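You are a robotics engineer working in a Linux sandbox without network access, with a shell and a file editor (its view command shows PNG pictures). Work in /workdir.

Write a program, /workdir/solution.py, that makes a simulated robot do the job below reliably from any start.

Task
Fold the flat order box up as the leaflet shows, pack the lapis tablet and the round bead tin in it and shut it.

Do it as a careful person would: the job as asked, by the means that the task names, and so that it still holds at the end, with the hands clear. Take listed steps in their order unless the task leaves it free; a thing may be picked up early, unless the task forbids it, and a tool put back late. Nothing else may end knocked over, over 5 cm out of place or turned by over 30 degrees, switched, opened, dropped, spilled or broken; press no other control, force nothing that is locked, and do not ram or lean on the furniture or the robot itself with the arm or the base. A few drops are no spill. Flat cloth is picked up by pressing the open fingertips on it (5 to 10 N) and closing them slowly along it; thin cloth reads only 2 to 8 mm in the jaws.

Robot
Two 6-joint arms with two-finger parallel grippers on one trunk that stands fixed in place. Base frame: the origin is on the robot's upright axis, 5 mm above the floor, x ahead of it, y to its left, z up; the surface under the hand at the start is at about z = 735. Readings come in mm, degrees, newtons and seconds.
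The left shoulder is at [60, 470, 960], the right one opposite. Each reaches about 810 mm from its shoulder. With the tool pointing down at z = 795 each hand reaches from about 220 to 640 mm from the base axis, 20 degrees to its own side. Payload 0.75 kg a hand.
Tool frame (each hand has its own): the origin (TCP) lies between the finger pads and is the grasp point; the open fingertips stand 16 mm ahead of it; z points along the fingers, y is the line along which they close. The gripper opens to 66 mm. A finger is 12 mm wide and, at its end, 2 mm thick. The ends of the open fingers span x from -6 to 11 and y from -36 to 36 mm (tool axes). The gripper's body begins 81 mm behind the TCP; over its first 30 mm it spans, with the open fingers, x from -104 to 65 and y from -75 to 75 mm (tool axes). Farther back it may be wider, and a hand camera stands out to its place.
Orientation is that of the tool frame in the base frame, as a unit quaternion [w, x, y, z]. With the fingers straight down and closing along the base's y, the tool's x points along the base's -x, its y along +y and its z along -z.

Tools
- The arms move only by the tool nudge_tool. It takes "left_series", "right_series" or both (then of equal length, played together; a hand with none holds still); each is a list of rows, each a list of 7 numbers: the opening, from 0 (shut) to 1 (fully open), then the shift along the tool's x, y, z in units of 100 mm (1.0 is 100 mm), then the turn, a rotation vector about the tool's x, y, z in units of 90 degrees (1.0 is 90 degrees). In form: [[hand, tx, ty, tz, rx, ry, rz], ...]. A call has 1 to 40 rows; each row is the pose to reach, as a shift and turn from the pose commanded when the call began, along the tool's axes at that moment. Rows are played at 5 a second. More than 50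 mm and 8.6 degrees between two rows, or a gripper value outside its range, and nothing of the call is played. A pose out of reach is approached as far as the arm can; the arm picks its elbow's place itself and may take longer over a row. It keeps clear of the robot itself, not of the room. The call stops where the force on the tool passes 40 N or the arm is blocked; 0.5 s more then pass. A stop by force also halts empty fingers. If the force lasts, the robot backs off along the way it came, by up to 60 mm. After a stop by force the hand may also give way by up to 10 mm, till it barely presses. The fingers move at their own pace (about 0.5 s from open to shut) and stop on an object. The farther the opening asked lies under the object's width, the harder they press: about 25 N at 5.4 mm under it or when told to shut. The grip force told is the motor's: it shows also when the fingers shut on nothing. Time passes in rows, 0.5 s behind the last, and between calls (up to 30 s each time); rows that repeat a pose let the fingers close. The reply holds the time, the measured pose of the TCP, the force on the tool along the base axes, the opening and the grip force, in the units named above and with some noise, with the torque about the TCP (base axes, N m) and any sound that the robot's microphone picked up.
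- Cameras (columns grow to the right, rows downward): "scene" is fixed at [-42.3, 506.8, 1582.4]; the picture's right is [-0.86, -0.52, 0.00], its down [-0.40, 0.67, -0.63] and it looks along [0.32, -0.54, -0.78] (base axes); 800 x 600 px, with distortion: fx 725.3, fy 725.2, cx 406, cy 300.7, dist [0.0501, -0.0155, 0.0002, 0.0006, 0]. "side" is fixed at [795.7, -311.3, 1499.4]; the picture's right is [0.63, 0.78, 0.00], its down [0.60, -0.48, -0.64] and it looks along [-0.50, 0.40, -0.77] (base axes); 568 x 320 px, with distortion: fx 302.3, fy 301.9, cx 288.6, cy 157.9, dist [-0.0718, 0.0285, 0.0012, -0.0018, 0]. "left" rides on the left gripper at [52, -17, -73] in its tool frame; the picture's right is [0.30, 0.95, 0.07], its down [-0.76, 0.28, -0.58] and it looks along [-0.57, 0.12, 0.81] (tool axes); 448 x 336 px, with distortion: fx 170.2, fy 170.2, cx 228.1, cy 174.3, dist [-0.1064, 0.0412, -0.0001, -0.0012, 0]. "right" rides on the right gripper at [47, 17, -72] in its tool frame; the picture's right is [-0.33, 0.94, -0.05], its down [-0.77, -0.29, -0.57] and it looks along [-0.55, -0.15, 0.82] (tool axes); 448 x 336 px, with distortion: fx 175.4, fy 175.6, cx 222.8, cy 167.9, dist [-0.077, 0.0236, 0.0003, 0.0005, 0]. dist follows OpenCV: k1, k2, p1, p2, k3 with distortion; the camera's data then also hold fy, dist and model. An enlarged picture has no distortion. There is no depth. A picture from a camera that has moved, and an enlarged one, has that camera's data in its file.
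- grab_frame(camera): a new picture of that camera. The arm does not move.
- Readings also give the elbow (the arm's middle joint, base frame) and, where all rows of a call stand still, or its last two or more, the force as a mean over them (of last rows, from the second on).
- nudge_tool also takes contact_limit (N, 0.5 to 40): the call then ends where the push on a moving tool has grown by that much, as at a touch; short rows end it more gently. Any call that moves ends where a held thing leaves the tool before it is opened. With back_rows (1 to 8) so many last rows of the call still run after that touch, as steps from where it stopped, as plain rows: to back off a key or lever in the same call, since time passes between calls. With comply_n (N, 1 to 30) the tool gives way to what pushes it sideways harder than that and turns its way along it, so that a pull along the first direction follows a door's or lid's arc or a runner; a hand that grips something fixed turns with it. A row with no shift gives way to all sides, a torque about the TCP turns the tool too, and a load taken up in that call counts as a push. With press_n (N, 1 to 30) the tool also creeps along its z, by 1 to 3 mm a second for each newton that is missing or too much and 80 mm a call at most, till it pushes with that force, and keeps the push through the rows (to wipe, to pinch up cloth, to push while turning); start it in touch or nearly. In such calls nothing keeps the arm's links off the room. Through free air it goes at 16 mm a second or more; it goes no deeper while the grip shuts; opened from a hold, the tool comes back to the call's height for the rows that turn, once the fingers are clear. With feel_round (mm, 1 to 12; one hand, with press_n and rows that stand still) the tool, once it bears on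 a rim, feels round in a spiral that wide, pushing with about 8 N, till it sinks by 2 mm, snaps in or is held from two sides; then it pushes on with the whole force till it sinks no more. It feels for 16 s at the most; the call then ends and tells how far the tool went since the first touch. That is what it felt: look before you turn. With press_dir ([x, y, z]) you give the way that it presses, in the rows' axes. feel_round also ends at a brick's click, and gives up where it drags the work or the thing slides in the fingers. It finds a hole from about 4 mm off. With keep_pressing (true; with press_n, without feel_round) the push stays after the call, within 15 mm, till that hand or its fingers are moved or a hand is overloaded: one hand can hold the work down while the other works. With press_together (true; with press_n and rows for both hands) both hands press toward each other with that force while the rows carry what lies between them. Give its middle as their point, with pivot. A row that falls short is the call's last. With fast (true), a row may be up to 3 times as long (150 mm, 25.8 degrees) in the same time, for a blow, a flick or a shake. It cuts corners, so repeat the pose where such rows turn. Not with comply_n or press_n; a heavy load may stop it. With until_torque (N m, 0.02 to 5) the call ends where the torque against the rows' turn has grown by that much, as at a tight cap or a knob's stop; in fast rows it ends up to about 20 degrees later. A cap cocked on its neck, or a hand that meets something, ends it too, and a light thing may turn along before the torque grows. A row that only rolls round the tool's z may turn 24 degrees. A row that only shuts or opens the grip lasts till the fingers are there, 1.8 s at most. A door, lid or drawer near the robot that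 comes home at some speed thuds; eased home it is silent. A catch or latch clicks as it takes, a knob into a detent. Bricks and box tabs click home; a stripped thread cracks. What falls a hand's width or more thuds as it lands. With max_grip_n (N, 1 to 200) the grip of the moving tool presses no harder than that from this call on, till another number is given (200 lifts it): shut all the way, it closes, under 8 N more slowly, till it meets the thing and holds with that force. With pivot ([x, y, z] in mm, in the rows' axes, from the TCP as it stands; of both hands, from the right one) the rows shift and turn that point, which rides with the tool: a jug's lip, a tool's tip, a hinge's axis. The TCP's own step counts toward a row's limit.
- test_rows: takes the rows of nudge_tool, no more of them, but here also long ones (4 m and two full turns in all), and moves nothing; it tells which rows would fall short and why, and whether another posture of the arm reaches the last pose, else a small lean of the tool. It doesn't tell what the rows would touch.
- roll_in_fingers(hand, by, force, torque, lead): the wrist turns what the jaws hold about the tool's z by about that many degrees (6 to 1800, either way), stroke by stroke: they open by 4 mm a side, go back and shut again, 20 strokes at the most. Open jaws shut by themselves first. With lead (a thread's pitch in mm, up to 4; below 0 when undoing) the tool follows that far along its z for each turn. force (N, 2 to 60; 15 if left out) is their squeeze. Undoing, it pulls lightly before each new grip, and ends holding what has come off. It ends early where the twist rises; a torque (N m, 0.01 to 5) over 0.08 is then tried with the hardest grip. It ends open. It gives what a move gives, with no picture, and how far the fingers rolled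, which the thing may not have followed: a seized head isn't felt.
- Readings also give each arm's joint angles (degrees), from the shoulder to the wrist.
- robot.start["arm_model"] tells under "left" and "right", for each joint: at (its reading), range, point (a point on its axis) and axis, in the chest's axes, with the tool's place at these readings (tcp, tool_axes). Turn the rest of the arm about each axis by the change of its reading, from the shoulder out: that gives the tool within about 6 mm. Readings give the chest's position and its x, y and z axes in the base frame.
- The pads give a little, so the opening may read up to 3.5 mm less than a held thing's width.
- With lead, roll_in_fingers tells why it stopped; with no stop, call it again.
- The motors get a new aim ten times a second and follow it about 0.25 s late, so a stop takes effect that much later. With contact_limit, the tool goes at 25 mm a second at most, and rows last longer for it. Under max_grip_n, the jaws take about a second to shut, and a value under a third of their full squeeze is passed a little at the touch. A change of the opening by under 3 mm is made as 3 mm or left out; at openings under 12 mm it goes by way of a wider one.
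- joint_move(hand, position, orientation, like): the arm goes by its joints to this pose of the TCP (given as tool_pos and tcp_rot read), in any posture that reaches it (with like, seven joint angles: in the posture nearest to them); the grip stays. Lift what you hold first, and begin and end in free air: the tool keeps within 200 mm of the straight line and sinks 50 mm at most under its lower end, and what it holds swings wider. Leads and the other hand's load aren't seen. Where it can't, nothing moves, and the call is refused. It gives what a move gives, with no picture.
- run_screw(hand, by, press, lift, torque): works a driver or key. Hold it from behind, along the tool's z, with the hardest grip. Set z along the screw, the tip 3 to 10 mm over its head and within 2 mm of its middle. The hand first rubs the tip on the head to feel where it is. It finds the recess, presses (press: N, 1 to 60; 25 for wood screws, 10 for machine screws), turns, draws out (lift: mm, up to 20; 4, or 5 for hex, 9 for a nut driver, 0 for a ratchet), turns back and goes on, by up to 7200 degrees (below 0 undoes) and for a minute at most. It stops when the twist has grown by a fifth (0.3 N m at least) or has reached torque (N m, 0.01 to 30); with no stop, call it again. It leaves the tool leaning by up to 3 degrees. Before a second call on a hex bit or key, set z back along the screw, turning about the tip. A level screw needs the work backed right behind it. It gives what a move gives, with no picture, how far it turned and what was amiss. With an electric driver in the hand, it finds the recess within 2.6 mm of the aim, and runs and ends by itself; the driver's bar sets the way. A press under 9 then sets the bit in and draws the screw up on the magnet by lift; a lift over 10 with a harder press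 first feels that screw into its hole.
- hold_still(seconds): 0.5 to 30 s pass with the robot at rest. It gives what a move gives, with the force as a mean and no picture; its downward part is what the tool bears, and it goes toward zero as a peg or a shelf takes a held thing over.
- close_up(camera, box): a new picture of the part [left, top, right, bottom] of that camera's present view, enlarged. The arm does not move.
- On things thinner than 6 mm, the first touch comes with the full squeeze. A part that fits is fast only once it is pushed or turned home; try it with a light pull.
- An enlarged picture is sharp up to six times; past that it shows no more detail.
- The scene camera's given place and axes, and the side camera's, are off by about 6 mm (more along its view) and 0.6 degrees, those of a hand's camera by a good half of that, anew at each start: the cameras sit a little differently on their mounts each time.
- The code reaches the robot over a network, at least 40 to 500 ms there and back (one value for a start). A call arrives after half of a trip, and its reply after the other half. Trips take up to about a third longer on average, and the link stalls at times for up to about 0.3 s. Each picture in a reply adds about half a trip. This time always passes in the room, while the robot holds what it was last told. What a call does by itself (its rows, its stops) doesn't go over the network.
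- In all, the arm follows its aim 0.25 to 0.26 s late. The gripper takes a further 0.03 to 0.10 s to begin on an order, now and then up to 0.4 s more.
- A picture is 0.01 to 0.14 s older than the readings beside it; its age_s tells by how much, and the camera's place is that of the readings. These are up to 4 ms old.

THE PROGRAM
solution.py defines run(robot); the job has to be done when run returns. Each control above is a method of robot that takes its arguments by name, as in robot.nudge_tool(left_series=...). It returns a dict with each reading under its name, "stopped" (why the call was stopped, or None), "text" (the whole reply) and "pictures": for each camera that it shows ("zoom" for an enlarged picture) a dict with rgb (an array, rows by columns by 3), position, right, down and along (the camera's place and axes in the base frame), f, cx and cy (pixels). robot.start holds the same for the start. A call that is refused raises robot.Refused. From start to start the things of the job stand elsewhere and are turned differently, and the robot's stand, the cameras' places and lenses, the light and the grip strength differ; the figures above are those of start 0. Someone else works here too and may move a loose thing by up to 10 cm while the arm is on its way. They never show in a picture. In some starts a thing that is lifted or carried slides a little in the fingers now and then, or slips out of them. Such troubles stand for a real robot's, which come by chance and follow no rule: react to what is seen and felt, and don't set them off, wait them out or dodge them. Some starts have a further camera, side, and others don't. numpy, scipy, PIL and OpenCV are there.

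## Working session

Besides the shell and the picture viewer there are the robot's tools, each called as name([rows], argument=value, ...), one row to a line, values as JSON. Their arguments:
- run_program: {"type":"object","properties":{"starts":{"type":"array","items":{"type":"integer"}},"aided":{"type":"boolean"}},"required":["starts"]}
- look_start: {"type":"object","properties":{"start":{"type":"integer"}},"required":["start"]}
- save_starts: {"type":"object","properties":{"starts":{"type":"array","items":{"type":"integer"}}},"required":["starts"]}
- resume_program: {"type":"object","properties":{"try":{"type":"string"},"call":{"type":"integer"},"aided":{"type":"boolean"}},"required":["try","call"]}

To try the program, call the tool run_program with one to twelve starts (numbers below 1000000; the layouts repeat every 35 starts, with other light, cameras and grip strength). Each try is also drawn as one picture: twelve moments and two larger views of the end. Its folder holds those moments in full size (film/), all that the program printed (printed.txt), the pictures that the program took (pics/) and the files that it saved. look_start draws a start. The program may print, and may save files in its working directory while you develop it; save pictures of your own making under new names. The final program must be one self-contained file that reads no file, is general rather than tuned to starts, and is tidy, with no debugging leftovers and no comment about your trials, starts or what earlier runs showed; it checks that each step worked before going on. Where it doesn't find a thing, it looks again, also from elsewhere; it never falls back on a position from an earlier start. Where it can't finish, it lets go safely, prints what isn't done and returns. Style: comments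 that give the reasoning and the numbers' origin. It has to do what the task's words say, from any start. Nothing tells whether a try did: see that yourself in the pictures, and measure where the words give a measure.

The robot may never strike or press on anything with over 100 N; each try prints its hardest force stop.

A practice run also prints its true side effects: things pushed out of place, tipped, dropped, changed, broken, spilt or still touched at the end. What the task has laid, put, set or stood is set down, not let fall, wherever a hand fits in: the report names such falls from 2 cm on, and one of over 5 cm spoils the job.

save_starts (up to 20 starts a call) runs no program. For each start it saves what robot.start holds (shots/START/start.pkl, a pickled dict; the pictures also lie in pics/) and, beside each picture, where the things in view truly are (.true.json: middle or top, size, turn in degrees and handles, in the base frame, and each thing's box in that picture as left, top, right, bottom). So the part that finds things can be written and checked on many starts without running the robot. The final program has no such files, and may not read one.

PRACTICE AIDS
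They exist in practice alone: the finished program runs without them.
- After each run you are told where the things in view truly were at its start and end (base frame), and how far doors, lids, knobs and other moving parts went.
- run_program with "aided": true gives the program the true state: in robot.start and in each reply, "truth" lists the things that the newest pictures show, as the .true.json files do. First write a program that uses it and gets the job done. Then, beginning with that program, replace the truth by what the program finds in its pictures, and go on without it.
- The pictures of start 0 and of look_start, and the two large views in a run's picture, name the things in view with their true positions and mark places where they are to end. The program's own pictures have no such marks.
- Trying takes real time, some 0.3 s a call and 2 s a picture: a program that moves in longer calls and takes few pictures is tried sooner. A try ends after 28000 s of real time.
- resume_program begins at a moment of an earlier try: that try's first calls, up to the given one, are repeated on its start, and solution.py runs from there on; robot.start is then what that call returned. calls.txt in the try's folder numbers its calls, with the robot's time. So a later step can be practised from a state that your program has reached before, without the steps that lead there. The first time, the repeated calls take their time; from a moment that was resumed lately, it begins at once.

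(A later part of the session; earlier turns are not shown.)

View /workdir/tmp/m.jpg

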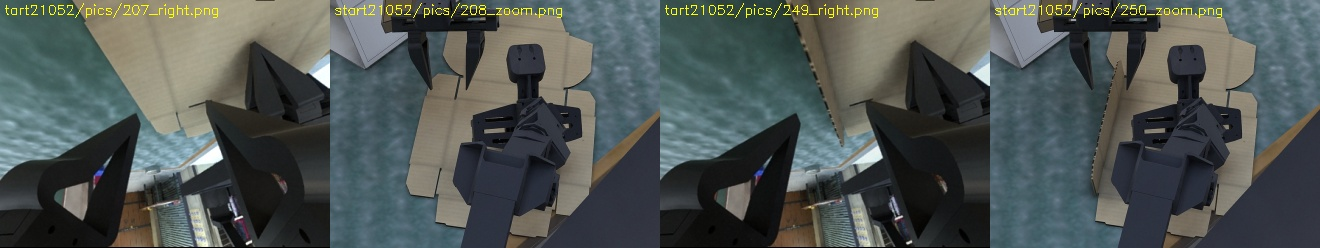

